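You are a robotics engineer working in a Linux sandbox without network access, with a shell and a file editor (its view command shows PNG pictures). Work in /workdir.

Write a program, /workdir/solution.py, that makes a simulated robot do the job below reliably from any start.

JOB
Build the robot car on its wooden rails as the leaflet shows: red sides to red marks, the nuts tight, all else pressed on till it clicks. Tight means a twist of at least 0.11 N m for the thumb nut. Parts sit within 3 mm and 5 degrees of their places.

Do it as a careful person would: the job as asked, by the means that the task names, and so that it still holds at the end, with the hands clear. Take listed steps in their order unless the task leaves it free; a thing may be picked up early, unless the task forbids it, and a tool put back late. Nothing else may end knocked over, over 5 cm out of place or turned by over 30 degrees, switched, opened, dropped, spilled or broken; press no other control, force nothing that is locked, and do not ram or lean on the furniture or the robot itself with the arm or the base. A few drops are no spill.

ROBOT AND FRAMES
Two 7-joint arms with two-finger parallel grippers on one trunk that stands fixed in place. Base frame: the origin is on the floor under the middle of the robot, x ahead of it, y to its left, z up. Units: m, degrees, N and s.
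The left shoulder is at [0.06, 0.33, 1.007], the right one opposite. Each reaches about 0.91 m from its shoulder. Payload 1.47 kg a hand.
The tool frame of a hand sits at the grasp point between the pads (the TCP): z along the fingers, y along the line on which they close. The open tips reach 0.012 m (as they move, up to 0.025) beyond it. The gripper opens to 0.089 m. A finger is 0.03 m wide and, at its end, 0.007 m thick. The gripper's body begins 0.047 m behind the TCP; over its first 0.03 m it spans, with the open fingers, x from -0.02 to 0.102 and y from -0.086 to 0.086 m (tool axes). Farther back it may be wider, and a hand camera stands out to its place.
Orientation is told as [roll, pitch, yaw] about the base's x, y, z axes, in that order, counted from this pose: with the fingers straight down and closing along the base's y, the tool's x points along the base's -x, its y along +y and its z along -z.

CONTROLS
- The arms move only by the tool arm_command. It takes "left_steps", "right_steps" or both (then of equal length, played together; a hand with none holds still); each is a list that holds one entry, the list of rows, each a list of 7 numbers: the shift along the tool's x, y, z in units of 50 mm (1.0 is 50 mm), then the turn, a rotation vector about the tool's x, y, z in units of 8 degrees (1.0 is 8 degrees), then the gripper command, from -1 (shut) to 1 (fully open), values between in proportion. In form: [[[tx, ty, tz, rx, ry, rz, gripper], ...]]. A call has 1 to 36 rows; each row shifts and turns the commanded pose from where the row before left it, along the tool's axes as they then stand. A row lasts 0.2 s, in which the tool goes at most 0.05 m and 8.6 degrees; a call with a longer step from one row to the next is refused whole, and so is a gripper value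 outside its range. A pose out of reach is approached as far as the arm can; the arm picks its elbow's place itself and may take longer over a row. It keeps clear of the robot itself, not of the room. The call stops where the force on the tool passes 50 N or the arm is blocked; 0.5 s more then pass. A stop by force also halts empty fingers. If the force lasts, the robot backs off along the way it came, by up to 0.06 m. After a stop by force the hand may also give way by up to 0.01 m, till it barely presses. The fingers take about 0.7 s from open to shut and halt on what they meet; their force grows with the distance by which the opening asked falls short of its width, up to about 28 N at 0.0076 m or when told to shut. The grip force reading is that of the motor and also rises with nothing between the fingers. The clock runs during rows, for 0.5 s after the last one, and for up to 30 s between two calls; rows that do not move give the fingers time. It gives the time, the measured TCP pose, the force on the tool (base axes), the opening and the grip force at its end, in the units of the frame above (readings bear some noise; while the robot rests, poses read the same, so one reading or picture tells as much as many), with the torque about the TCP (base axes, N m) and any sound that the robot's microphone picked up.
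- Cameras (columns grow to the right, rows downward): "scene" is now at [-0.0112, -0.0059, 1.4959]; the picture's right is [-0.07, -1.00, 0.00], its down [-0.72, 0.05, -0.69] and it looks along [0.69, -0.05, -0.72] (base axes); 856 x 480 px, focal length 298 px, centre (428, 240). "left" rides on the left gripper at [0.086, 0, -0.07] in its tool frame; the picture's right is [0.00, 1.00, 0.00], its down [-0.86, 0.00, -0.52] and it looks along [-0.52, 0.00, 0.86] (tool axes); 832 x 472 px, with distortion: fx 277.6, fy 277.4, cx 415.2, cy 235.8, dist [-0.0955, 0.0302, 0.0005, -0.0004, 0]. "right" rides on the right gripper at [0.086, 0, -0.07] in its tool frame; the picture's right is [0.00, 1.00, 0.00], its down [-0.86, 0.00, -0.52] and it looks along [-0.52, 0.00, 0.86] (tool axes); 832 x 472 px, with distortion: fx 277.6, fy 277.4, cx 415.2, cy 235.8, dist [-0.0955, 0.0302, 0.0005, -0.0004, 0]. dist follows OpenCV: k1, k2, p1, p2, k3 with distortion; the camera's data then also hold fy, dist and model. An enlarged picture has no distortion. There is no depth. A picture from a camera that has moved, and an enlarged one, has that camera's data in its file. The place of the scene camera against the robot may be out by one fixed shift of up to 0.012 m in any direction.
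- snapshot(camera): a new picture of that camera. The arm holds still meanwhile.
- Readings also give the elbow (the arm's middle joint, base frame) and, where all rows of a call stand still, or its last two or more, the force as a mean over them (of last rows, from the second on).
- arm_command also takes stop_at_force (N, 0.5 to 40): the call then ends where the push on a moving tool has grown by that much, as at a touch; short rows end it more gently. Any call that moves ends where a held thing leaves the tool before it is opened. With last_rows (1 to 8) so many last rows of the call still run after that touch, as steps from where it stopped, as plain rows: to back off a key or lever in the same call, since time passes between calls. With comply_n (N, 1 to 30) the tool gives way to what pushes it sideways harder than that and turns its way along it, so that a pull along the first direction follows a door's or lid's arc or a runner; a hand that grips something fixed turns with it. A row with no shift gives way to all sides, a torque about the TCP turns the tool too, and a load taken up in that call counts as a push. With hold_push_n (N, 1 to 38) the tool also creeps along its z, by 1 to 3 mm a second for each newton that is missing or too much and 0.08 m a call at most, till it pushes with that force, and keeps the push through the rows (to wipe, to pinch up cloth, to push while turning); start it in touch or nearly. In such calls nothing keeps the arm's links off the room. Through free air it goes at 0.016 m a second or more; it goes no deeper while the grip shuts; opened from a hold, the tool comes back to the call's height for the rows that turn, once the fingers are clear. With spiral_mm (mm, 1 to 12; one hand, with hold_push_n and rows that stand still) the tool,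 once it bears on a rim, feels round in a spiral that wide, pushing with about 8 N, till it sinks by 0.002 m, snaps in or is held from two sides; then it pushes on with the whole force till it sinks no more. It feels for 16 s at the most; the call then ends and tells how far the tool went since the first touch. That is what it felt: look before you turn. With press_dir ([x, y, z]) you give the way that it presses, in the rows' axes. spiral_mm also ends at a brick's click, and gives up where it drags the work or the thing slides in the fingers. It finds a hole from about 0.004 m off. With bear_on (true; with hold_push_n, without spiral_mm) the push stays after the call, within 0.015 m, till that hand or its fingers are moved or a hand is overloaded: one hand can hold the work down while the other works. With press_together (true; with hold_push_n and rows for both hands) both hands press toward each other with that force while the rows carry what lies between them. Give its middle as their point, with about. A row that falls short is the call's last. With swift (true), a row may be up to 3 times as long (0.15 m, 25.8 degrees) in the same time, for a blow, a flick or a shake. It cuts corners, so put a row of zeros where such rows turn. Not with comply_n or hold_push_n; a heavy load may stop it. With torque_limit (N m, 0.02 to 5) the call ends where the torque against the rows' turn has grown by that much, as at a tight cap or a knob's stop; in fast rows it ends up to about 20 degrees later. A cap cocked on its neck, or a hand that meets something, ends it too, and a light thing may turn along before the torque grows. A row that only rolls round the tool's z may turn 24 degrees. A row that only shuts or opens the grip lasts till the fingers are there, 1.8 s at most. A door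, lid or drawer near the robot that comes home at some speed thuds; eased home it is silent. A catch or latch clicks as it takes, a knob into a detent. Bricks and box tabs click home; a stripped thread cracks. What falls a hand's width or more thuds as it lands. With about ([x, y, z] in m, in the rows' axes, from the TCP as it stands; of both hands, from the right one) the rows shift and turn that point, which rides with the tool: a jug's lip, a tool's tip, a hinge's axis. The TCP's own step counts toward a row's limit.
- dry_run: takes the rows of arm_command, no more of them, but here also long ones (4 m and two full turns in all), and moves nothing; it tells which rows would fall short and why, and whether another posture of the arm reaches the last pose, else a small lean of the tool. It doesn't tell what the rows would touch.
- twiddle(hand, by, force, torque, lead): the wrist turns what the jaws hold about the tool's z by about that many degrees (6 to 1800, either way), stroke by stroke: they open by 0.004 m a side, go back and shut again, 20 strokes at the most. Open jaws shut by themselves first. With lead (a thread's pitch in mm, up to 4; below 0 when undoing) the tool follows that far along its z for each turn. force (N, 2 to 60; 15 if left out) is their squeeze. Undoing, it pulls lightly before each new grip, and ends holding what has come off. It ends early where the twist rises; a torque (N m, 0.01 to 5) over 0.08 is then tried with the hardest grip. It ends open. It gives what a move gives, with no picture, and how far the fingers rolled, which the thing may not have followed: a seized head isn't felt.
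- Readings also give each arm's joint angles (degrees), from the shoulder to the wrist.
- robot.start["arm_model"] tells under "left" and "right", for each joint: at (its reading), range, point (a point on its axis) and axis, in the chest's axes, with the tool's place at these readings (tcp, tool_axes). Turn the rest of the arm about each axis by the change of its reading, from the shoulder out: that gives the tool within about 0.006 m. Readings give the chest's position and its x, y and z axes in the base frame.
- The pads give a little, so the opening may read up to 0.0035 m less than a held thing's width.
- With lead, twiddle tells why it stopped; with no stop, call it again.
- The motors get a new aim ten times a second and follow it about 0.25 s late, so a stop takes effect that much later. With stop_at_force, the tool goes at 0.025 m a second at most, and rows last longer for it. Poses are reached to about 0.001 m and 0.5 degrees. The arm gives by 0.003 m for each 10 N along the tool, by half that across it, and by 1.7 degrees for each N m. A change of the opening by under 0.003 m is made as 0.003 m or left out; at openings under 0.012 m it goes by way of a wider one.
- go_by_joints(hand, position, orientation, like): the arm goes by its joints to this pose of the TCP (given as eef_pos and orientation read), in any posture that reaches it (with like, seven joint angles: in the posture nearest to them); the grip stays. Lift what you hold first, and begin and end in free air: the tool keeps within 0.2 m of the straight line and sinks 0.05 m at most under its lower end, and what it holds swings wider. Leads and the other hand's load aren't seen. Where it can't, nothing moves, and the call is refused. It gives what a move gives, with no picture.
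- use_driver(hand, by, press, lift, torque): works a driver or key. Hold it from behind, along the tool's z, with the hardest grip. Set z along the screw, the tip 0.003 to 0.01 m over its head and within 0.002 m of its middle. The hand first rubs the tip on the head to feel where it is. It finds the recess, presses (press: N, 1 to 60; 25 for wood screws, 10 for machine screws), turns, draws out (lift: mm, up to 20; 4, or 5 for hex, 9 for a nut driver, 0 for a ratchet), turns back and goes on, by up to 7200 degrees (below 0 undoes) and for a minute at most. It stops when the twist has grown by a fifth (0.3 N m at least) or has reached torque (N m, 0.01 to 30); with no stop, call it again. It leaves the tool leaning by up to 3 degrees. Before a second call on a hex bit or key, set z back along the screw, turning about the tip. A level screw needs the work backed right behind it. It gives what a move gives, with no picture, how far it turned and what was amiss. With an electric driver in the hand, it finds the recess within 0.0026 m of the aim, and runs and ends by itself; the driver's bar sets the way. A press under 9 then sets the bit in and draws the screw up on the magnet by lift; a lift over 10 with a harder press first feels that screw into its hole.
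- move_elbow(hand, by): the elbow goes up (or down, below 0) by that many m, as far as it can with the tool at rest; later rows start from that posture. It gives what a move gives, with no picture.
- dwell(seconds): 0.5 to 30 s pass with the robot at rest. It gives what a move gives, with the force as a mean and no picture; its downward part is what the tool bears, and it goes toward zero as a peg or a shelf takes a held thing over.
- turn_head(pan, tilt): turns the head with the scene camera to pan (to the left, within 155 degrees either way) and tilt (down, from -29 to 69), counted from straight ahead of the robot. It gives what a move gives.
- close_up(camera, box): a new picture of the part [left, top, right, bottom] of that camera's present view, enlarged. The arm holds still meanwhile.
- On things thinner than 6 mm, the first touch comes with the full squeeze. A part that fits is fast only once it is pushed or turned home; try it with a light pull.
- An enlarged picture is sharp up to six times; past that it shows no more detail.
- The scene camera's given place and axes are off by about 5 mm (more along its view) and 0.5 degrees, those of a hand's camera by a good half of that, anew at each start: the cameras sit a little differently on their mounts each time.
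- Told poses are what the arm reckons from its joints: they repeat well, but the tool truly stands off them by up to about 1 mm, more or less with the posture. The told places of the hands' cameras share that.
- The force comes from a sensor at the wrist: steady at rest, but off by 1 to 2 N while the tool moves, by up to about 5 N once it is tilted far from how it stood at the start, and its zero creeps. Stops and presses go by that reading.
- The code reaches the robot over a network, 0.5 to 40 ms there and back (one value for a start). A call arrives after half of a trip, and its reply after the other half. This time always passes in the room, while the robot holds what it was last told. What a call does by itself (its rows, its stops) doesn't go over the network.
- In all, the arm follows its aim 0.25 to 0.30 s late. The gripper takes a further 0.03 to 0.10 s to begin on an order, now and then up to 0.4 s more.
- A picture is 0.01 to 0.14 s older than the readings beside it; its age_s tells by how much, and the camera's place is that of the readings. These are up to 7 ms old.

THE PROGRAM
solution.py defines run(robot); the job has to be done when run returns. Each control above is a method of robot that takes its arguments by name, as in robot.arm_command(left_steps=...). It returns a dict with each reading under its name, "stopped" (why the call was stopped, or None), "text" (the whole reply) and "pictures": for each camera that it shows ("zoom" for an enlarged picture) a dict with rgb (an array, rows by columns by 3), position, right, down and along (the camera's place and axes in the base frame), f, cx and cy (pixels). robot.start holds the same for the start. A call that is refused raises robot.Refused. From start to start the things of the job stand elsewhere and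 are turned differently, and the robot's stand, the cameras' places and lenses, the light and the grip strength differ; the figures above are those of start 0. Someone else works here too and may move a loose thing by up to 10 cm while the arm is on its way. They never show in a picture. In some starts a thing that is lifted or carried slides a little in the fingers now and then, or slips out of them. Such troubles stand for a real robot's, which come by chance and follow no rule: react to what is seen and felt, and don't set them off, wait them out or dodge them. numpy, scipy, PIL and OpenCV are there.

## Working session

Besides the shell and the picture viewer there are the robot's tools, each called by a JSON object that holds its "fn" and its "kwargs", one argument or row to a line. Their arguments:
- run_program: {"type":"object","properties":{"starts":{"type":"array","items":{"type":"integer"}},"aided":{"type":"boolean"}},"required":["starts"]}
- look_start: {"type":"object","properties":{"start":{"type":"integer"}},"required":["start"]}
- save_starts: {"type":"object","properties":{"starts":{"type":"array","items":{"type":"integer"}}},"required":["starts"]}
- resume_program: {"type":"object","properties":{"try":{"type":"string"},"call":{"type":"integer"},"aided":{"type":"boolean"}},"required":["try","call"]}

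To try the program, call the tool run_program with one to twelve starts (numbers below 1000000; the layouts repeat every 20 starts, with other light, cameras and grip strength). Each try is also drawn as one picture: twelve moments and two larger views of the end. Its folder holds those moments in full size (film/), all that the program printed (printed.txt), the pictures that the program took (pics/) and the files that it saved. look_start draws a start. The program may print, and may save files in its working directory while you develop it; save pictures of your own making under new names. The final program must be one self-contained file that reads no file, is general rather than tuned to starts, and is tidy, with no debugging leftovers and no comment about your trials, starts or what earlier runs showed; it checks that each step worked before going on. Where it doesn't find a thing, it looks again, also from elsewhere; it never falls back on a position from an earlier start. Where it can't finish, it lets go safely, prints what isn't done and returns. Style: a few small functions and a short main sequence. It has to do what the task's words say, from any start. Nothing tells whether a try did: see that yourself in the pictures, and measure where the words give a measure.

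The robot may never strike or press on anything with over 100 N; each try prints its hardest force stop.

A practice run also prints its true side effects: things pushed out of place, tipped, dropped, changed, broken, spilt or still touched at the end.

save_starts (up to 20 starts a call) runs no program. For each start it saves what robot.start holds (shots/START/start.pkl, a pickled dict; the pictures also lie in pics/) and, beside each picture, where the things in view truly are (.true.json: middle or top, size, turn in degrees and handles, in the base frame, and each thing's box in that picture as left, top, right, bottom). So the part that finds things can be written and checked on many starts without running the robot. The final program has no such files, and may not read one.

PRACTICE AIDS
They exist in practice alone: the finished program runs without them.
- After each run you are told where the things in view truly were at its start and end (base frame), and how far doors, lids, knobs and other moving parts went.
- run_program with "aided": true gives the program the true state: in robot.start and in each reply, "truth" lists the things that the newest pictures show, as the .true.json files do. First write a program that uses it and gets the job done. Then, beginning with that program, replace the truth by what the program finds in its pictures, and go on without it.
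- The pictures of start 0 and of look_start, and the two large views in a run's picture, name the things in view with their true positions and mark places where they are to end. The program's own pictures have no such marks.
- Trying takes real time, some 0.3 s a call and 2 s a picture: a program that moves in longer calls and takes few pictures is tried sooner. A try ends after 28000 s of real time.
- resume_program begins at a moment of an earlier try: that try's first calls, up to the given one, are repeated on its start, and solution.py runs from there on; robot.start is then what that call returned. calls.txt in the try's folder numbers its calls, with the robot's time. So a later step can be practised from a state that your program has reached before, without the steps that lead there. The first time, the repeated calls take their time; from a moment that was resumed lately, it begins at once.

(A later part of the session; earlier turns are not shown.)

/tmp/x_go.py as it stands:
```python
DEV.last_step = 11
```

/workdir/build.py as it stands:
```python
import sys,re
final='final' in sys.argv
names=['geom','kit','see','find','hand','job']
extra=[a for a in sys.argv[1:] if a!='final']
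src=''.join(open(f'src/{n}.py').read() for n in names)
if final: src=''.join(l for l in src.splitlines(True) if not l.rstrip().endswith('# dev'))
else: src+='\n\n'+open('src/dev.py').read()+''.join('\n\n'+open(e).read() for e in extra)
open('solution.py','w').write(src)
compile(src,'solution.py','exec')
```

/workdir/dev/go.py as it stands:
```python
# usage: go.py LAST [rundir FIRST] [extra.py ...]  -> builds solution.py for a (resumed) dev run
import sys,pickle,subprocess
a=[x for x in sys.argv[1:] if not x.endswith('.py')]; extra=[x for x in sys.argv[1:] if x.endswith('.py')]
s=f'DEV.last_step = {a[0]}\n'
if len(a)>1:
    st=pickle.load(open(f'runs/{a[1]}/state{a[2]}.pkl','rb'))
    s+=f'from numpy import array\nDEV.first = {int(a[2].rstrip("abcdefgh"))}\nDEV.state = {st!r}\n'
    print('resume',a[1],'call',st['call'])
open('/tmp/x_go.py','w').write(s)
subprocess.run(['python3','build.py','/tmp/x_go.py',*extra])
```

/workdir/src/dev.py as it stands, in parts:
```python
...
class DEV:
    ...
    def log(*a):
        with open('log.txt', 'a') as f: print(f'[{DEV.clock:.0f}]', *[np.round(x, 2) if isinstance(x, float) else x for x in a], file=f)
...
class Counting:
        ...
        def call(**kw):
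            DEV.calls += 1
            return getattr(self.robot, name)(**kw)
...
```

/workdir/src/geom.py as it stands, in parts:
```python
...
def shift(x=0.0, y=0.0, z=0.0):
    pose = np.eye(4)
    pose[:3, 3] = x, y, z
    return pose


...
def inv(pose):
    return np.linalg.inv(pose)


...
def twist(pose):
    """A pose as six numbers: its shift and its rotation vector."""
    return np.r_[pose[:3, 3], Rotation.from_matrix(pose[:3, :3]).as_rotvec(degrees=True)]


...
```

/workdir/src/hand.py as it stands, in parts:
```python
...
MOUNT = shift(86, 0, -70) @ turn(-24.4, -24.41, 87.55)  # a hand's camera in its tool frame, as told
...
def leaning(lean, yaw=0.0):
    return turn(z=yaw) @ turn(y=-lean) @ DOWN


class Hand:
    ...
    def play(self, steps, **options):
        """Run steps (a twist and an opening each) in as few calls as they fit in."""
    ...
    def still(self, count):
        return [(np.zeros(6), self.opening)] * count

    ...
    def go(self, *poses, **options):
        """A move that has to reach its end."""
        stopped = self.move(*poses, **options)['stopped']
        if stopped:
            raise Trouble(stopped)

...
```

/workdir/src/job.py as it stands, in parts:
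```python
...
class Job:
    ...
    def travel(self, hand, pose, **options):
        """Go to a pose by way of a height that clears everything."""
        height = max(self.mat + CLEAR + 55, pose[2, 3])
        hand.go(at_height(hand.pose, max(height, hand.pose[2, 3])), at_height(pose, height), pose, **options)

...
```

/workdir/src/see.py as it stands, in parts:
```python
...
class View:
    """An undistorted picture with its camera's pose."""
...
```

{"fn": "run_program", "kwargs": {
  "starts": [1,2,3,4]
}}

```text
start 1: the program ran to its end; ended at 327 s after 199 calls; force stops 0; side effects: none; picture: runs/009_start1/film.png
truly, at the start (base frame, m): gear motor middle [0.607, 0.085, 0.762], turned 177.0 degrees; gear motor middle [0.606, -0.195, 0.762], turned 3.0 degrees; long spacer middle [0.712, 0.08, 0.769], turned -90.0 degrees; long spacer middle [0.712, -0.19, 0.769], turned -90.0 degrees; long spacer middle [0.712, 0.13, 0.769], turned -90.0 degrees; long spacer middle [0.712, -0.24, 0.769], turned -90.0 degrees; upper deck middle [0.774, 0.235, 0.77], turned -90.0 degrees; motor strap middle [0.587, 0.15, 0.763], turned -90.0 degrees; motor strap middle [0.587, -0.26, 0.763], turned -90.0 degrees; green power pack middle [0.652, -0.27, 0.765], turned -90.0 degrees; motor driver unit middle [0.652, 0.16, 0.764], turned -90.0 degrees; headlight bar middle [0.586, -0.355, 0.764], turned -90.0 degrees; thumb nut middle [0.747, -0.32, 0.757], turned -90.0 degrees; thumb nut middle [0.747, -0.37, 0.757], turned -90.0 degrees; thumb nut middle [0.697, -0.32, 0.757], turned -90.0 degrees; thumb nut middle [0.697, -0.37, 0.757], turned -90.0 degrees
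truly, at the end (base frame, m): gear motor middle [0.754, -0.016, 0.795], turned -103.0 degrees; gear motor middle [0.749, -0.097, 0.798], turned -180.0 degrees; long spacer middle [0.712, 0.079, 0.769], turned -90.0 degrees; long spacer middle [0.712, -0.191, 0.769], turned -90.0 degrees; long spacer middle [0.712, 0.129, 0.769], turned -90.0 degrees; long spacer middle [0.712, -0.241, 0.769], turned -90.0 degrees; upper deck middle [0.774, 0.234, 0.77], turned -90.0 degrees; motor strap middle [0.757, -0.022, 0.798], turned 90.0 degrees; motor strap middle [0.695, -0.129, 0.757], turned 35.0 degrees; green power pack middle [0.652, -0.27, 0.765], turned -90.0 degrees; motor driver unit middle [0.652, 0.16, 0.764], turned -90.0 degrees; headlight bar middle [0.586, -0.355, 0.764], turned -90.0 degrees; thumb nut middle [0.747, -0.321, 0.757], turned -90.0 degrees; thumb nut middle [0.747, -0.371, 0.757], turned -90.0 degrees; thumb nut middle [0.697, -0.32, 0.757], turned -90.0 degrees; thumb nut middle [0.697, -0.37, 0.757], turned -90.0 degrees
FAILED 3 strap the car is not to be seen

start 2: the program ran to its end; ended at 115 s after 86 calls; force stops 0; side effects: rv strap l is still touched; picture: runs/009_start2/film.png
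truly, at the start (base frame, m): gear motor middle [0.607, 0.085, 0.762], turned 177.0 degrees; gear motor middle [0.606, -0.195, 0.762], turned 3.0 degrees; long spacer middle [0.712, 0.08, 0.769], turned -90.0 degrees; long spacer middle [0.712, -0.19, 0.769], turned -90.0 degrees; long spacer middle [0.712, 0.13, 0.769], turned -90.0 degrees; long spacer middle [0.712, -0.24, 0.769], turned -90.0 degrees; upper deck middle [0.774, 0.235, 0.77], turned -90.0 degrees; motor strap middle [0.587, 0.15, 0.763], turned -90.0 degrees; motor strap middle [0.587, -0.26, 0.763], turned -90.0 degrees; green power pack middle [0.652, -0.27, 0.765], turned -90.0 degrees; motor driver unit middle [0.652, 0.16, 0.764], turned -90.0 degrees; headlight bar middle [0.586, -0.355, 0.764], turned -90.0 degrees; thumb nut middle [0.747, -0.32, 0.757], turned -90.0 degrees; thumb nut middle [0.747, -0.37, 0.757], turned -90.0 degrees; thumb nut middle [0.697, -0.32, 0.757], turned -90.0 degrees; thumb nut middle [0.697, -0.37, 0.757], turned -90.0 degrees
truly, at the end (base frame, m): gear motor middle [0.753, -0.016, 0.795], turned -122.0 degrees; gear motor middle [0.753, -0.096, 0.795], turned -77.0 degrees; long spacer middle [0.712, 0.08, 0.769], turned -90.0 degrees; long spacer middle [0.712, -0.19, 0.769], turned -90.0 degrees; long spacer middle [0.712, 0.13, 0.769], turned -90.0 degrees; long spacer middle [0.712, -0.24, 0.769], turned -90.0 degrees; upper deck middle [0.774, 0.235, 0.77], turned -90.0 degrees; motor strap middle [0.616, 0.116, 0.893], turned -132.0 degrees; motor strap middle [0.587, -0.26, 0.763], turned -90.0 degrees; green power pack middle [0.652, -0.27, 0.765], turned -90.0 degrees; motor driver unit middle [0.652, 0.16, 0.764], turned -90.0 degrees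; headlight bar middle [0.586, -0.355, 0.764], turned -90.0 degrees; thumb nut middle [0.747, -0.32, 0.757], turned -90.0 degrees; thumb nut middle [0.747, -0.37, 0.757], turned -90.0 degrees; thumb nut middle [0.697, -0.32, 0.757], turned -90.0 degrees; thumb nut middle [0.697, -0.37, 0.757], turned -90.0 degrees
FAILED 2 strap the car is not seen under the hand

start 3: the program ran to its end; ended at 169 s after 111 calls; force stops 0; side effects: rv strap r is still touched; picture: runs/009_start3/film.png
truly, at the start (base frame, m): gear motor middle [0.606, 0.085, 0.762], turned 177.0 degrees; gear motor middle [0.606, -0.195, 0.762], turned 3.0 degrees; long spacer middle [0.712, 0.08, 0.769], turned -90.0 degrees; long spacer middle [0.712, -0.19, 0.769], turned -90.0 degrees; long spacer middle [0.712, 0.13, 0.769], turned -90.0 degrees; long spacer middle [0.712, -0.24, 0.769], turned -90.0 degrees; upper deck middle [0.774, 0.235, 0.77], turned -90.0 degrees; motor strap middle [0.587, 0.15, 0.763], turned -90.0 degrees; motor strap middle [0.587, -0.26, 0.763], turned -90.0 degrees; green power pack middle [0.652, -0.27, 0.765], turned -90.0 degrees; motor driver unit middle [0.652, 0.16, 0.764], turned -90.0 degrees; headlight bar middle [0.586, -0.355, 0.764], turned -90.0 degrees; thumb nut middle [0.747, -0.32, 0.757], turned -90.0 degrees; thumb nut middle [0.747, -0.37, 0.757], turned -90.0 degrees; thumb nut middle [0.697, -0.32, 0.757], turned -90.0 degrees; thumb nut middle [0.697, -0.37, 0.757], turned -90.0 degrees
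truly, at the end (base frame, m): gear motor middle [0.754, -0.016, 0.795], turned -124.0 degrees; gear motor middle [0.754, -0.096, 0.798], turned 0.0 degrees; long spacer middle [0.712, 0.08, 0.769], turned -90.0 degrees; long spacer middle [0.712, -0.19, 0.769], turned -90.0 degrees; long spacer middle [0.712, 0.13, 0.769], turned -90.0 degrees; long spacer middle [0.712, -0.24, 0.769], turned -90.0 degrees; upper deck middle [0.774, 0.235, 0.77], turned -90.0 degrees; motor strap middle [0.757, -0.021, 0.798], turned 90.0 degrees; motor strap middle [0.619, -0.23, 0.891], turned -54.0 degrees; green power pack middle [0.652, -0.27, 0.765], turned -90.0 degrees; motor driver unit middle [0.652, 0.16, 0.764], turned -90.0 degrees; headlight bar middle [0.586, -0.355, 0.764], turned -90.0 degrees; thumb nut middle [0.747, -0.32, 0.757], turned -90.0 degrees; thumb nut middle [0.747, -0.37, 0.757], turned -90.0 degrees; thumb nut middle [0.697, -0.32, 0.757], turned -90.0 degrees; thumb nut middle [0.697, -0.37, 0.757], turned -90.0 degrees
FAILED 3 strap the car is not seen under the hand

start 4: the program ran to its end; ended at 122 s after 84 calls; force stops 0; side effects: rv strap l is still touched; picture: runs/009_start4/film.png
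truly, at the start (base frame, m): gear motor middle [0.607, 0.085, 0.762], turned 177.0 degrees; gear motor middle [0.606, -0.195, 0.762], turned 3.0 degrees; long spacer middle [0.712, 0.08, 0.769], turned -90.0 degrees; long spacer middle [0.712, -0.19, 0.769], turned -90.0 degrees; long spacer middle [0.712, 0.13, 0.769], turned -90.0 degrees; long spacer middle [0.712, -0.24, 0.769], turned -90.0 degrees; upper deck middle [0.774, 0.235, 0.77], turned -90.0 degrees; motor strap middle [0.587, 0.15, 0.763], turned -90.0 degrees; motor strap middle [0.587, -0.26, 0.763], turned -90.0 degrees; green power pack middle [0.652, -0.27, 0.765], turned -90.0 degrees; motor driver unit middle [0.652, 0.16, 0.764], turned -90.0 degrees; headlight bar middle [0.586, -0.355, 0.764], turned -90.0 degrees; thumb nut middle [0.747, -0.32, 0.757], turned -90.0 degrees; thumb nut middle [0.747, -0.37, 0.757], turned -90.0 degrees; thumb nut middle [0.697, -0.32, 0.757], turned -90.0 degrees; thumb nut middle [0.697, -0.37, 0.757], turned -90.0 degrees
truly, at the end (base frame, m): gear motor middle [0.753, -0.016, 0.795], turned -123.0 degrees; gear motor middle [0.753, -0.096, 0.795], turned -57.0 degrees; long spacer middle [0.712, 0.08, 0.769], turned -90.0 degrees; long spacer middle [0.712, -0.19, 0.769], turned -90.0 degrees; long spacer middle [0.712, 0.13, 0.769], turned -90.0 degrees; long spacer middle [0.712, -0.24, 0.769], turned -90.0 degrees; upper deck middle [0.774, 0.235, 0.77], turned -90.0 degrees; motor strap middle [0.619, 0.115, 0.895], turned -135.0 degrees; motor strap middle [0.587, -0.26, 0.763], turned -90.0 degrees; green power pack middle [0.652, -0.27, 0.765], turned -90.0 degrees; motor driver unit middle [0.652, 0.16, 0.764], turned -90.0 degrees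; headlight bar middle [0.586, -0.355, 0.764], turned -90.0 degrees; thumb nut middle [0.747, -0.32, 0.757], turned -90.0 degrees; thumb nut middle [0.747, -0.37, 0.757], turned -90.0 degrees; thumb nut middle [0.697, -0.32, 0.757], turned -90.0 degrees; thumb nut middle [0.697, -0.37, 0.757], turned -90.0 degrees
FAILED 2 strap the car is not seen under the hand
```

```bash
cd /workdir/runs; cut -c1-250 009_start1/log.txt | grep -v "stop_at_force': 8"
```

```text
[9] calibrate left [-1.93  0.61  5.14 -0.03  0.06 -0.15] 0.99
[10] calibrate left [-2.16  0.57  4.97 -0.03  0.15 -0.18] 0.95
[18] calibrate right [-0.98 -2.91  2.75  0.01 -0.01  0.01] 0.99
[20] calibrate right [-1.01 -2.94  2.52  0.02  0.   -0.02] 0.98
[21] car 5 left 0.66 [716.03 -55.86 784.    -0.01  -0.04  -0.12] 0.92
[24] car 6 [716.97 -55.61 783.9   -0.01   0.09  -0.16] 0.85
[24] === 0 call 19 wall 13
[29] find left motor 0.95(619,80,2) 0.77(619,-191,-2)
[32]  look 9 [618.85  79.3  751.14   0.01  -0.01  -0.14] 1.0
[34]  look 10 [618.62  79.37 751.22   0.01  -0.01  -0.17] 1.0
[38]   gripped 18.8 27.4 [-0.2  0.2  0. ] [-0.29  0.59  0.14 -0.09  0.1   0.39]
[42]   sight 11 slid [ 0.06 -0.48 -0.    0.33  0.   -0.24] 0.99 car [715.74 -55.55 783.86   0.03  -0.06  -0.08] 0.86 off [ 1.3   0.07 62.86  0.31  0.07 -0.36]
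[45]   sight 12 slid [ 0.09  0.03  0.1   0.09 -0.22 -0.11] 0.97 car [715.57 -55.62 783.85   0.05  -0.08  -0.01] 0.91 off [ 0.61 -0.14 11.34 -0.17 -0.45 -0.03]
[47]   sight 13 slid [-0.01  0.02 -0.01  0.05 -0.05 -0.02] 0.97 car [715.71 -55.69 783.94   0.07  -0.1   -0.1 ] 0.83 off [ 0.04 -0.17 11.02 -0.02  0.17  0.03]
[49]     l {'stop_at_force': 4} [752.11 -20.89 823.72] F [0.  0.1 0.4] T [-0.03 -0.05 -0.01] gap 18.8  {}
[49]   short [ 0.13 -0.18  0.46]
[50]     l {'hold_push_n': 4} [752.31 -20.99 823.42] F [-0.9  0.3  3.8] T [ 0.05 -0.07  0.02] gap 18.8  {}
[50]   short [ 0.33 -0.28  0.16]
[54]   check 14 [ 0.42 -0.22  0.33  0.2  -0.13  0.02] 1.0 car [715.75 -55.6  784.12   0.06  -0.13  -0.08] 0.89
[54] === 1 call 41 wall 34
[57] find right motor 0.95(618,-190,0)
[61]  look 17 [ 618.8  -190.88  750.8     0.01    0.     -0.16] 0.99
[63]  look 18 [ 618.88 -191.22  750.82    0.01    0.01   -0.13] 1.0
[66]   gripped 19.1 27.5 [ 0.1 -0.3  0.3] [-0.57  0.15 -0.23  0.45  0.2   0.39]
[71]   sight 19 slid [ 0.09  0.06 -0.27 -0.14  0.25 -0.01] 0.99 car [716.34 -55.93 783.99   0.11  -0.06  -0.13] 0.97 off [-0.32 -0.02 61.7  -0.25  0.29 -0.05]
[74]   sight 20 slid [ 0.01 -0.02  0.03  0.02  0.02  0.03] 0.97 car [716.31 -55.85 783.75   0.12  -0.05  -0.11] 0.84 off [-0.61  0.15 11.71  0.27  0.16 -0.02]
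[75]   sight 21 slid [ 0.02  0.03  0.02  0.02  0.03 -0.01] 0.99 car [716.34 -55.74 783.85   0.13  -0.05  -0.35] 0.93 off [ 0.79 -0.16 11.78 -0.26 -0.24  0.2 ]
[77]   sight 22 slid [-0.03 -0.02 -0.06  0.01  0.05 -0.02] 0.97 car [716.43 -55.88 783.87   0.14  -0.03  -0.17] 0.81 off [-0.69  0.29 11.57  0.29  0.21 -0.01]
[78]   sight 23 slid [ 0.02  0.02  0.05  0.   -0.07 -0.  ] 0.99 car [716.08 -55.48 783.58   0.16  -0.02  -0.12] 0.78 off [ 0.37 -1.23 12.02  0.11 -0.05 -0.28]
[80]     r {'stop_at_force': 4} [752.88 -89.52 832.27] F [ 0.5 -0.1  1.7] T [-0.04  0.09  0.03] gap 18.8 stopped in row 4 (right hand): the force on the tool changed by as much as was asked; the commanded pose now lies on the row's line, as far along
[80]   short [0.73 1.03 9.01]
[97]     r {'hold_push_n': 10, 'spiral_mm': 2} [750.68 -92.32 826.77] F [2.7 1.8 7.7] T [0.07 0.28 0.03] gap 18.8  {'the right tool went since the first touch': [-0.0018, -0.0031, -0.0052]}
[97]   short [-1.47 -1.77  3.51]
[101]   check 24 [-1.51  0.04  0.99 -0.08 -1.21  0.13] 0.6 car [716.21 -56.5  784.02   0.14   0.01  -0.54] 0.8
[101] === 2 call 66 wall 82
[105] find strap 1.01(586,149,-180) 0.79(606,232,-95) 0.91(585,-260,-180) 0.73(745,-315,-8) 0.72(701,-367,-68) 0.72(748,-364,-38) 0.72(691,-318,-138)
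[113]  look 27 [585.21 149.21 751.14   0.     0.01 179.84] 1.0
[115]  look 28 [585.4  149.27 751.35  -0.03  -0.03 179.86] 1.0
[118]   gripped 30.7 27.8 [ 0.1  0.  -0.3] [-0.06 -0.4   0.3  -0.   -0.    0.06]
[127]   sight 29 slid [ 0.06  0.34  0.56 -0.03 -0.07 -0.17] 1.0 car [715.88 -56.13 784.14   0.12  -0.09  -0.53] 0.86 off [-0.68  0.93 60.25  0.16  0.15 -0.09]
[129]   sight 30 slid [ 0.02  0.04 -0.07  0.05 -0.08  0.11] 1.0 car [715.85 -56.18 784.12   0.08  -0.13  -0.57] 0.87 off [ 0.42  0.32 10.49  0.21  0.11  0.01]
[131]   sight 31 slid [-0.01  0.01 -0.03  0.02 -0.    0.04] 1.0 car [715.85 -56.17 784.03   0.07  -0.17  -0.58] 0.87 off [ 0.4   0.33 10.43  0.26  0.15  0.06]
[132]   sight 32 slid [ 0.03 -0.03  0.09 -0.04  0.01  0.03] 0.97 car [715.44 -56.04 783.98   0.05  -0.22  -0.59] 0.79 off [-0.42 -0.82 10.53 -0.32 -0.22  0.11]
[134]   sight 33 slid [-0.05  0.05 -0.14  0.04 -0.02 -0.  ] 0.98 car [715.81 -56.05 783.98   0.02  -0.24  -0.57] 0.9 off [ 0.38  0.42 10.21  0.32  0.19 -0.41]
[136]     l {'stop_at_force': 4} [752.45 -21.39 826.82] F [-0.1  0.   0.1] T [ 0.02 -0.04  0.01] gap 30.7 stopped in row 4 (left hand): the force on the tool changed by as much as was asked; the commanded pose now lies on the row's line, as far along
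[136]   short [-0.32  0.01  1.52]
[138]     l {'hold_push_n': 10} [752.75 -21.59 825.52] F [-4.7  2.7  9.1] T [ 0.13  0.18 -0.04] gap 30.7  {}
[138]   short [-0.02 -0.19  0.22]
[140]     l {'hold_push_n': 18} [753.25 -21.89 824.72] F [-8.5  5.1 17.6] T [ 0.2   0.17 -0.02] gap 30.7  {}
[140]   short [ 0.48 -0.49 -0.58]
[141]     l {'hold_push_n': 26} [753.35 -21.89 824.92] F [-14.9   8.2  26.4] T [0.3  0.26 0.01] gap 30.7  {'heard': 'snap'}
[141]   short [ 0.58 -0.49 -0.38]
[145]   check 34 [ 0.17 -0.01  0.4  -0.03 -0.21  0.06] 1.0 car [716.25 -56.59 783.79   0.03  -0.25  -0.55] 0.85
[145] === 3 call 93 wall 118
[148] find strap 0.73(606,233,-95) 0.97(586,-260,-180) 0.79(744,-315,-180) 0.77(701,-368,-70) 0.77(749,-365,-40) 0.77(698,-324,-180)
[157]  look 37 [ 586.73 -261.45  750.89   -0.04    0.04  179.89] 1.0
[159]  look 38 [ 586.38 -261.3   750.99   -0.03    0.03  179.91] 1.0
[163]   gripped 30.7 28.3 [ 0.2 -0.4  0.6] [ 0.18 -0.14  0.58 -0.09  0.   -0.03]
[169]     r {} [ 716.38 -128.29  901.38] F [0.4 0.3 0.8] T [-0.04  0.07 -0.01] gap 18.8 stopped in row 23 (right hand): the held thing left the tool; the commanded pose is now the measured one {'heard': 'thud'}
[169] TROUBLE stopped in row 23 (right hand): the held thing left the tool; the commanded pose is now the measured one
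[169] car 39 left 0.83 [716.24 -56.01 784.5   -0.04  -0.19  -0.65] 0.9
[173] find strap 0.72(607,233,-95) 0.85(693,-129,-50) 0.78(745,-315,-175) 0.77(702,-368,-68) 0.77(691,-319,-125) 0.77(748,-364,-38)
[178]  look 42 [ 694.98 -130.36  751.78   -0.01    0.    -54.58] 0.52
[185]     r {} [ 707.67 -312.87  933.19] F [ 0.5 -0.3  0.4] T [ 0.09  0.05 -0.05] gap 60.9  {'right hand out of reach, approached as far as the arm can': 'row 17 (row 17: the arm is stretched; short by 0.005 m and 5.0 degrees)'}
[185]  look 43 [ 745.09 -313.23  751.61   -0.01   -0.01 -174.79] 0.21
[186]     r {} [ 705.2  -314.07  941.59] F [ 0.  -0.2  0.7] T [ 0.08 -0.03 -0.02] gap 60.9  {'right hand out of reach, approached as far as the arm can': 'row 1 (row 1: the arm is stretched; short by 0.02 m and 0.0 degrees)'}
[188]  look 44 [ 703.93 -368.83  751.43    0.01   -0.    -67.03] 0.12
[196] find strap 0.71(608,229,-102) 0.77(702,-320,-100) 0.76(740,-317,-112)
[202]  look 47 [ 704.58 -323.58  751.49    0.      0.    -99.11] 0.16
[210]     r {} [ 731.2  -315.29  907.24] F [0.6 0.4 0.5] T [-0.01  0.06 -0.04] gap 60.9  {'right hand out of reach, approached as far as the arm can': 'row 17 (row 17: the arm is stretched; short by 0.008 m and 7.0 degrees)'}
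[210]  look 48 [ 739.35 -318.68  751.53   -0.01    0.   -113.41] 0.19
[211]     r {} [ 730.42 -314.69  917.13] F [0.4 0.  0.5] T [ 0.04  0.04 -0.04] gap 60.9  {'right hand out of reach, approached as far as the arm can': 'row 1 (row 1: the arm is stretched; short by 0.031 m and 0.0 degrees)'}
[216]  look 49 [609.84 234.82 751.68  -0.    -0.01 -99.4 ] 0.47
[225]     r {} [ 729.72 -315.19  923.23] F [0.5 0.1 0.6] T [ 0.05  0.05 -0.05] gap 88.7  {'right hand out of reach, approached as far as the arm can': 'row 1 (row 1: the arm is stretched; short by 0.031 m and 0.0 degrees)'}
[225] find strap 0.84(534,138,-180) 0.72(642,160,-178) 0.72(620,234,-90) 0.77(742,-375,-40) 0.77(699,-372,-45)
[233]  look 52 [528.7  137.94 751.43  -0.    -0.   179.83] 0.31
[235]     l {} [542.89 142.73 989.09] F [ 0.2 -0.1 -0.4] T [ 0.02  0.05 -0.03] gap 60.9  {'left hand out of reach, approached as far as the arm can': 'row 6 (row 6: joint 7 at its end (1 is at the shoulder); short by 0.005 m and 7.0 degrees)'}
[238]  look 53 [ 742.78 -378.3   751.51   -0.     -0.    -42.04] 0.13
[244]  look 54 [ 703.31 -367.13  751.44   -0.      0.01  -47.48] 0.12
[247] TROUBLE no strap is to be seen
[248]     l {} [542.99 142.93 988.79] F [ 0.2  0.1 -0.4] T [ 0.    0.04 -0.02] gap 88.7  {'left hand out of reach, approached as far as the arm can': 'row 2 (row 2: joint 7 at its end (1 is at the shoulder); short by 0.005 m and 7.0 degrees)'}
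[248] car 55 left 0.51 [713.92 -56.03 784.86  -0.01  -0.02  -0.44] 0.94
[249]     l {} [542.25 142.89 990.41] F [ 0.1  0.  -0.7] T [ 0.01  0.05 -0.02] gap 88.7  {'left hand out of reach, approached as far as the arm can': 'row 2 (row 2: joint 7 at its end (1 is at the shoulder); short by 0.005 m and 7.0 degrees)'}
[249] find strap 0.77(527,26,178) 0.72(624,240,172) 0.86(692,-129,-50) 0.78(744,-315,-175) 0.77(701,-369,-78) 0.77(698,-323,-178) 0.77(748,-364,-38)
[254]  look 58 [ 693.21 -128.04  752.04    0.     -0.    -54.72] 0.53
[262]     r {} [ 707.12 -311.68  932.25] F [0.5 0.1 0.4] T [ 0.05  0.05 -0.04] gap 60.9  {'right hand out of reach, approached as far as the arm can': 'row 17 (row 17: the arm is stretched; short by 0.004 m and 5.0 degrees)'}
[262]  look 59 [ 744.96 -313.61  751.94   -0.01   -0.01 -174.4 ] 0.23
[264]     r {} [ 705.74 -312.43  936.55] F [0.4 0.2 0.6] T [ 0.04  0.03 -0.04] gap 60.9  {'right hand out of reach, approached as far as the arm can': 'row 1 (row 1: the arm is stretched; short by 0.025 m and 0.0 degrees)'}
[266]  look 60 [ 705.07 -370.53  751.87    0.      0.    -78.82] 0.16
[271]     l {} [542.57 142.7  990.22] F [ 0.   0.1 -0.3] T [ 0.01  0.02 -0.01] gap 88.7  {'left hand out of reach, approached as far as the arm can': 'row 2 (row 2: joint 7 at its end (1 is at the shoulder); short by 0.006 m and 7.0 degrees)'}
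[274] find strap 0.76(527,27,178) 0.71(615,229,-78) 0.77(740,-317,-108) 0.77(702,-321,-110)
[281]     r {} [ 737.   -310.04  906.73] F [ 1.2 -0.4 -1. ] T [ 0.01  0.13 -0.06] gap 60.9  {'right hand out of reach, approached as far as the arm can': 'row 16 (row 16: the arm is stretched; short by 0.007 m and 6.0 degrees)'}
[281]  look 63 [ 739.8  -318.75  751.87   -0.     -0.   -108.8 ] 0.19
[282]     r {} [ 734.86 -309.85  916.82] F [0.3 0.  0. ] T [ 0.02  0.03 -0.03] gap 60.9  {'right hand out of reach, approached as far as the arm can': 'row 1 (row 1: the arm is stretched; short by 0.032 m and 0.0 degrees)'}
[284]  look 64 [ 703.51 -325.77  751.77    0.      0.01 -115.28] 0.16
[291]     l {} [529.68  44.07 915.72] F [ 0.1 -0.1 -0.7] T [ 0.02  0.05 -0.02] gap 60.9  {'left hand out of reach, approached as far as the arm can': 'row 5 (row 5: joint 7 at its end (1 is at the shoulder); short by 0.023 m and 2.0 degrees)'}
[291]  look 65 [528.78  27.2  751.88   0.     0.   179.85] 0.31
[292]     l {} [529.17  45.   923.07] F [ 0.2  0.  -0.5] T [ 0.04  0.05 -0.02] gap 60.9  {'left hand out of reach, approached as far as the arm can': 'row 1 (row 1: joint 7 at its end (1 is at the shoulder); short by 0.03 m and 0.0 degrees)'}
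[292]     l {} [528.37  44.2  929.27] F [ 0.1  0.  -0.4] T [ 0.03  0.04 -0.02] gap 88.7  {'left hand out of reach, approached as far as the arm can': 'row 1 (row 1: joint 7 at its end (1 is at the shoulder); short by 0.027 m and 0.0 degrees)'}
[296] find strap 0.76(510,-29,178) 0.91(538,-392,172) 0.83(693,-131,-68) 0.78(693,-366,-160)
[303]  look 68 [ 537.22 -397.    751.9     0.      0.    179.69] 0.35
[312]     r {} [ 689.57 -134.1   904.42] F [ 0.2 -0.4  0.3] T [0.06 0.01 0.  ] gap 60.9  {'right hand out of reach, approached as far as the arm can': 'row 11 (row 11: the arm would meet the other arm; short by 0.006 m and 2.0 degrees)'}
[312]  look 69 [ 694.04 -128.45  751.75    0.01   -0.01  -62.01] 0.39
[313]     r {} [ 690.2  -134.65  906.11] F [0.5 0.  0.6] T [ 0.02  0.08 -0.04] gap 60.9  {'right hand out of reach, approached as far as the arm can': 'row 1 (row 1: the arm would meet the other arm; short by 0.041 m and 0.0 degrees)'}
[316]     r {} [ 692.3  -281.95  902.21] F [0.4 0.2 0.2] T [ 0.01  0.05 -0.02] gap 60.9  {'right hand out of reach, approached as far as the arm can': 'row 10 (row 10: the arm is stretched; short by 0.012 m and 5.0 degrees)'}
[316]  look 70 [ 690.89 -362.25  751.79   -0.01   -0.   -160.93] 0.18
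[317]     r {} [ 689.51 -282.49  912.58] F [ 0.1 -0.6  0.1] T [ 0.12 -0.01 -0.04] gap 60.9  {'right hand out of reach, approached as far as the arm can': 'row 1 (row 1: the arm is stretched; short by 0.034 m and 0.0 degrees)'}
[317] TROUBLE no strap is to be seen
[318]     l {} [527.25  44.32 935.5 ] F [ 0.1 -0.2 -0.4] T [ 0.05  0.03 -0.04] gap 88.7  {'left hand out of reach, approached as far as the arm can': 'row 1 (row 1: joint 7 at its end (1 is at the shoulder); short by 0.024 m and 0.0 degrees)'}
[318] car 71 left 0.27 [714.4  -56.55 784.45   0.01  -0.    -0.48] 0.93
[320]     r {} [ 687.11 -282.59  921.78] F [0.4 0.1 0.1] T [ 0.03  0.04 -0.02] gap 88.7  {'right hand out of reach, approached as far as the arm can': 'row 1 (row 1: the arm is stretched; short by 0.03 m and 0.0 degrees)'}
[320] car 72 right 0.24 [683.06 -96.76 784.42  -0.01   0.   -30.08] 0.17
[321]     l {} [526.5   43.54 940.38] F [ 0.1  0.  -0.3] T [ 0.02  0.03 -0.04] gap 88.7  {'left hand out of reach, approached as far as the arm can': 'row 1 (row 1: joint 7 at its end (1 is at the shoulder); short by 0.022 m and 0.0 degrees)'}
[321] car 73 left 0.3 [714.53 -56.38 784.22   0.01  -0.01  -0.5 ] 0.93
[322]     r {} [ 685.35 -282.59  926.46] F [0.2 0.  0.3] T [ 0.05  0.02 -0.02] gap 88.7  {'right hand out of reach, approached as far as the arm can': 'row 1 (row 1: the arm is stretched; short by 0.029 m and 0.0 degrees)'}
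[322] car 74 right 0.25 [682.32 -94.15 785.16   0.     0.   -29.41] 0.18
[323]     l {} [525.52  43.03 946.09] F [ 0.2  0.1 -0.4] T [ 0.01  0.05 -0.01] gap 88.7  {'left hand out of reach, approached as far as the arm can': 'row 1 (row 1: joint 7 at its end (1 is at the shoulder); short by 0.019 m and 0.0 degrees)'}
[323] car 75 left 0.3 [710.92 -37.5  785.8    0.02  -0.01  14.94] 0.32
[324]     r {} [ 684.46 -282.42  931.73] F [ 0.6 -0.2  0.5] T [ 0.09  0.05 -0.05] gap 88.7  {'right hand out of reach, approached as far as the arm can': 'row 1 (row 1: the arm is stretched; short by 0.027 m and 0.0 degrees)'}
[324] car 76 right 0.2 [ 634.8  -122.06  784.21   -0.     -0.     21.24] 0.12
[326]     l {} [524.35  42.89 951.21] F [-0.1  0.1 -0.1] T [ 0.01  0.   -0.02] gap 88.7  {'left hand out of reach, approached as far as the arm can': 'row 1 (row 1: joint 7 at its end (1 is at the shoulder); short by 0.039 m and 0.0 degrees)'}
[326] car 77 left 0.34 [714.72 -56.72 783.79   0.01  -0.    -0.38] 0.9
[327]     r {} [ 682.07 -283.58  940.51] F [ 0.3 -0.4  0.9] T [ 0.12  0.   -0.05] gap 88.7  {'right hand out of reach, approached as far as the arm can': 'row 1 (row 1: the arm is stretched; short by 0.02 m and 0.0 degrees)'}
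[327] car 78 right 0.29 [718.38 -57.1  785.23   0.01  -0.01  -0.46] 0.85
[327] FAILED 3 strap the car is not to be seen
```

```bash
cd /workdir
grep -A14 "find right motor" runs/009_start[234]/log.txt | grep -E "sight|short" | sed 's/slid.*car/car/' | cut -c1-200
cat > dev/x_servo.py <<'E'
def hook(job):
    hand = job.hands[-1]
    goal = job.car @ shift(40, -35, 80) @ leaning(25)
    def cam(tag):
        r = hand.robot.close_up(camera=hand.name, box=[350, 200, 490, 280])
        t = View(r['pictures']['zoom']).told @ inv(MOUNT)
        tip = t @ shift(z=25)
        DEV.log(tag, twist(tip @ inv(ref))[3:], (tip - ref)[:3, 3])
    ref = goal @ shift(z=25)
    job.travel(hand, goal, settle=2); cam('arrive')
    def rel(*moves, settle=1, stride=5):
        R = goal[:3, :3].T; steps = []
        for m in moves:
            n = int(np.ceil(np.linalg.norm(m) / stride))
            steps += [(np.r_[R @ np.array(m) / n, 0, 0, 0], hand.opening)] * n
        hand.play(steps + hand.still(settle))
    for k in range(2): hand.play(hand.still(3)); cam('wait')
    for k in range(3): rel([0, 0, 5], [0, 0, -5]); cam('up down')
    for k in range(2): rel([0, 0, -5], [0, 0, 5]); cam('down up')
    rel([0, 0, 5], [0, 0, -5]); cam('up down')
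    for k in range(2): rel([0.5, 0, 5], [0, 0, -5]); cam('+.5x up down')
    for k in range(2): rel([0, 0.5, 5], [0, 0, -5]); cam('+.5y up down')
    for k in range(2): rel([-0.5, -0.5, 5], [0, 0, -5]); cam('-.5xy up down')
    for k in range(5): rel([0, 0, -3]); cam('down 3')
    for k in range(3): rel([0.5, 0, -3]); cam('+.5x down 3')
    for k in range(3): rel([0, 0.5, -3]); cam('+.5y down 3')
    for k in range(3): rel([-0.5, 0, 0]); cam('-.5x')
    for k in range(3): rel([0, -0.5, 0]); cam('-.5y')
DEV.hook = hook
E
python3 dev/go.py 11 009_start2 0 dev/x_servo.py
```

```text
runs/009_start2/log.txt-[76]   sight 21 car [717.34 -54.95 784.53   0.01  -0.13  -0.02] 0.96 off [ 1.8  -0.24 62.53  0.04  0.35 -0.21]
runs/009_start2/log.txt-[78]   sight 22 car [717.14 -54.7  784.38   0.03  -0.13  -0.04] 0.92 off [-0.2  -0.16 11.78 -0.09 -0.17 -0.1 ]
runs/009_start2/log.txt-[80]   short [ 0.85 -0.08  7.34]
runs/009_start2/log.txt-[85]   short [-0.15 -1.18 -0.26]
runs/009_start3/log.txt-[72]   sight 20 car [717.77 -54.61 783.44   0.06  -0.04  -0.05] 0.95 off [ 0.72 -0.59 62.5  -0.06  0.07 -0.02]
runs/009_start3/log.txt-[75]   sight 21 car [717.52 -54.48 783.26   0.07  -0.05  -0.24] 0.91 off [ 0.78  0.29 12.46 -0.09 -0.4   0.16]
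runs/009_start3/log.txt-[76]   sight 22 car [717.34 -54.34 783.11   0.07  -0.07  -0.33] 0.85 off [ 0.92  0.19 11.26 -0.1  -0.41  0.26]
runs/009_start3/log.txt-[78]   sight 23 car [717.62 -54.44 783.24   0.09  -0.07  -0.13] 0.86 off [-0.66  0.44 12.    0.38  0.18 -0.43]
runs/009_start3/log.txt-[79]   sight 24 car [717.82 -54.39 783.13   0.11  -0.08  -0.08] 0.86 off [-0.51 -0.61 10.55 -0.12 -0.31  0.04]
runs/009_start3/log.txt-[81]   short [1.26 0.65 8.58]
runs/009_start3/log.txt-[98]   short [ 0.56 -0.55  4.98]
runs/009_start4/log.txt-[77]   sight 18 car [717.4  -56.63 783.25  -0.02  -0.08   0.36] 0.97 off [-1.18 -0.89 62.29 -0.06  0.19 -0.34]
runs/009_start4/log.txt-[80]   sight 19 car [717.32 -56.13 783.66   0.01  -0.09   0.33] 0.91 off [ 0.56 -0.51 11.69 -0.18 -0.31  0.22]
runs/009_start4/log.txt-[81]   sight 20 car [717.08 -56.33 783.69   0.03  -0.1    0.35] 0.92 off [ 0.47 -0.14 11.69  0.38  0.07  0.22]
runs/009_start4/log.txt-[83]   sight 21 car [716.99 -56.   783.54   0.04  -0.11   0.35] 0.89 off [-0.05  0.35 11.14 -0.14 -0.26 -0.26]
runs/009_start4/log.txt-[84]   short [0.34 0.4  7.88]
runs/009_start4/log.txt-[90]   short [-0.76 -1.3  -0.22]
resume 009_start2 call 19
```

{"fn": "resume_program", "kwargs": {
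  "try": "009_start2",
  "call": 19
}}

```text
start 2: the program ran to its end; ended at 60 s after 64 calls; force stops 0; side effects: none; picture: runs/010_start2/film.png
truly, at the start (base frame, m): gear motor middle [0.607, 0.085, 0.762], turned 177.0 degrees; gear motor middle [0.606, -0.195, 0.762], turned 3.0 degrees; long spacer middle [0.712, 0.08, 0.769], turned -90.0 degrees; long spacer middle [0.712, -0.19, 0.769], turned -90.0 degrees; long spacer middle [0.712, 0.13, 0.769], turned -90.0 degrees; long spacer middle [0.712, -0.24, 0.769], turned -90.0 degrees; upper deck middle [0.774, 0.235, 0.77], turned -90.0 degrees; motor strap middle [0.587, 0.15, 0.763], turned -90.0 degrees; motor strap middle [0.587, -0.26, 0.763], turned -90.0 degrees; green power pack middle [0.652, -0.27, 0.765], turned -90.0 degrees; motor driver unit middle [0.652, 0.16, 0.764], turned -90.0 degrees; headlight bar middle [0.586, -0.355, 0.764], turned -90.0 degrees; thumb nut middle [0.747, -0.32, 0.757], turned -90.0 degrees; thumb nut middle [0.747, -0.37, 0.757], turned -90.0 degrees; thumb nut middle [0.697, -0.32, 0.757], turned -90.0 degrees; thumb nut middle [0.697, -0.37, 0.757], turned -90.0 degrees
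truly, at the end (base frame, m): gear motor middle [0.607, 0.085, 0.762], turned 177.0 degrees; gear motor middle [0.606, -0.195, 0.762], turned 3.0 degrees; long spacer middle [0.712, 0.08, 0.769], turned -90.0 degrees; long spacer middle [0.712, -0.19, 0.769], turned -90.0 degrees; long spacer middle [0.712, 0.13, 0.769], turned -90.0 degrees; long spacer middle [0.712, -0.24, 0.769], turned -90.0 degrees; upper deck middle [0.774, 0.235, 0.77], turned -90.0 degrees; motor strap middle [0.587, 0.15, 0.763], turned -90.0 degrees; motor strap middle [0.587, -0.26, 0.763], turned -90.0 degrees; green power pack middle [0.652, -0.27, 0.765], turned -90.0 degrees; motor driver unit middle [0.652, 0.16, 0.764], turned -90.0 degrees; headlight bar middle [0.586, -0.355, 0.764], turned -90.0 degrees; thumb nut middle [0.747, -0.32, 0.757], turned -90.0 degrees; thumb nut middle [0.747, -0.37, 0.757], turned -90.0 degrees; thumb nut middle [0.697, -0.32, 0.757], turned -90.0 degrees; thumb nut middle [0.697, -0.37, 0.757], turned -90.0 degrees
```

```bash
cd /workdir/runs; ls -d 010*; cat 010*/log.txt
```

```text
010_start2
[26] arrive [-0.08  0.27  0.16] [-0.02 -0.06  0.08]
[27] wait [-0.07  0.27  0.16] [-0.12  0.06  0.18]
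[28] wait [-0.07  0.27  0.16] [-0.12  0.06  0.18]
[30] up down [-0.07  0.27  0.16] [-0.22  0.25  0.58]
[31] up down [-0.07  0.27  0.18] [-0.    0.24  0.78]
[32] up down [-0.07  0.27  0.18] [0.2  0.44 0.38]
[33] down up [-0.07  0.25  0.17] [ 0.23 -0.14  0.07]
[34] down up [-0.07  0.26  0.17] [ 0.42 -0.24 -0.23]
[35] up down [-0.08  0.25  0.18] [0.45 0.03 0.26]
[37] +.5x up down [-0.08  0.25  0.18] [ 0.35  0.13 -0.04]
[38] +.5x up down [-0.07  0.25  0.18] [1.15 0.14 0.86]
[40] +.5y up down [-0.05  0.23  0.22] [1.17 0.86 0.86]
[41] +.5y up down [-0.06  0.26  0.19] [1.11 0.77 0.97]
[42] -.5xy up down [-0.09  0.27  0.18] [0.79 0.2  0.58]
[44] -.5xy up down [-0.08  0.26  0.18] [0.22 0.53 1.07]
[45] down 3 [-0.07  0.28  0.18] [ 0.07  0.34 -1.91]
[46] down 3 [-0.08  0.25  0.16] [ 0.03  0.23 -5.33]
[46] down 3 [-0.07  0.27  0.18] [-0.    0.45 -8.62]
[48] down 3 [-0.08  0.27  0.16] [  0.1   -0.35 -11.32]
[48] down 3 [-0.05  0.29  0.19] [ -0.24   0.07 -14.61]
[50] +.5x down 3 [-0.07  0.27  0.18] [ -0.     0.14 -17.62]
[50] +.5x down 3 [-0.05  0.29  0.18] [  0.96  -0.22 -20.41]
[51] +.5x down 3 [-0.07  0.27  0.18] [  1.1    0.05 -23.72]
[52] +.5y down 3 [-0.07  0.26  0.19] [  1.51   0.25 -26.43]
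[53] +.5y down 3 [-0.06  0.25  0.18] [  1.45   0.96 -28.84]
[54] +.5y down 3 [-0.07  0.27  0.19] [  1.3    1.14 -31.92]
[55] -.5x [-0.07  0.25  0.18] [  0.65   1.14 -31.64]
[56] -.5x [-0.07  0.25  0.18] [  0.63   1.25 -31.73]
[57] -.5x [-0.07  0.27  0.18] [ -0.22   1.45 -31.62]
[58] -.5y [-0.06  0.28  0.17] [ -0.23   1.47 -31.71]
[59] -.5y [-0.06  0.27  0.18] [ -0.7    0.47 -31.92]
[60] -.5y [-0.06  0.27  0.18] [ -0.7    0.57 -32.02]
```

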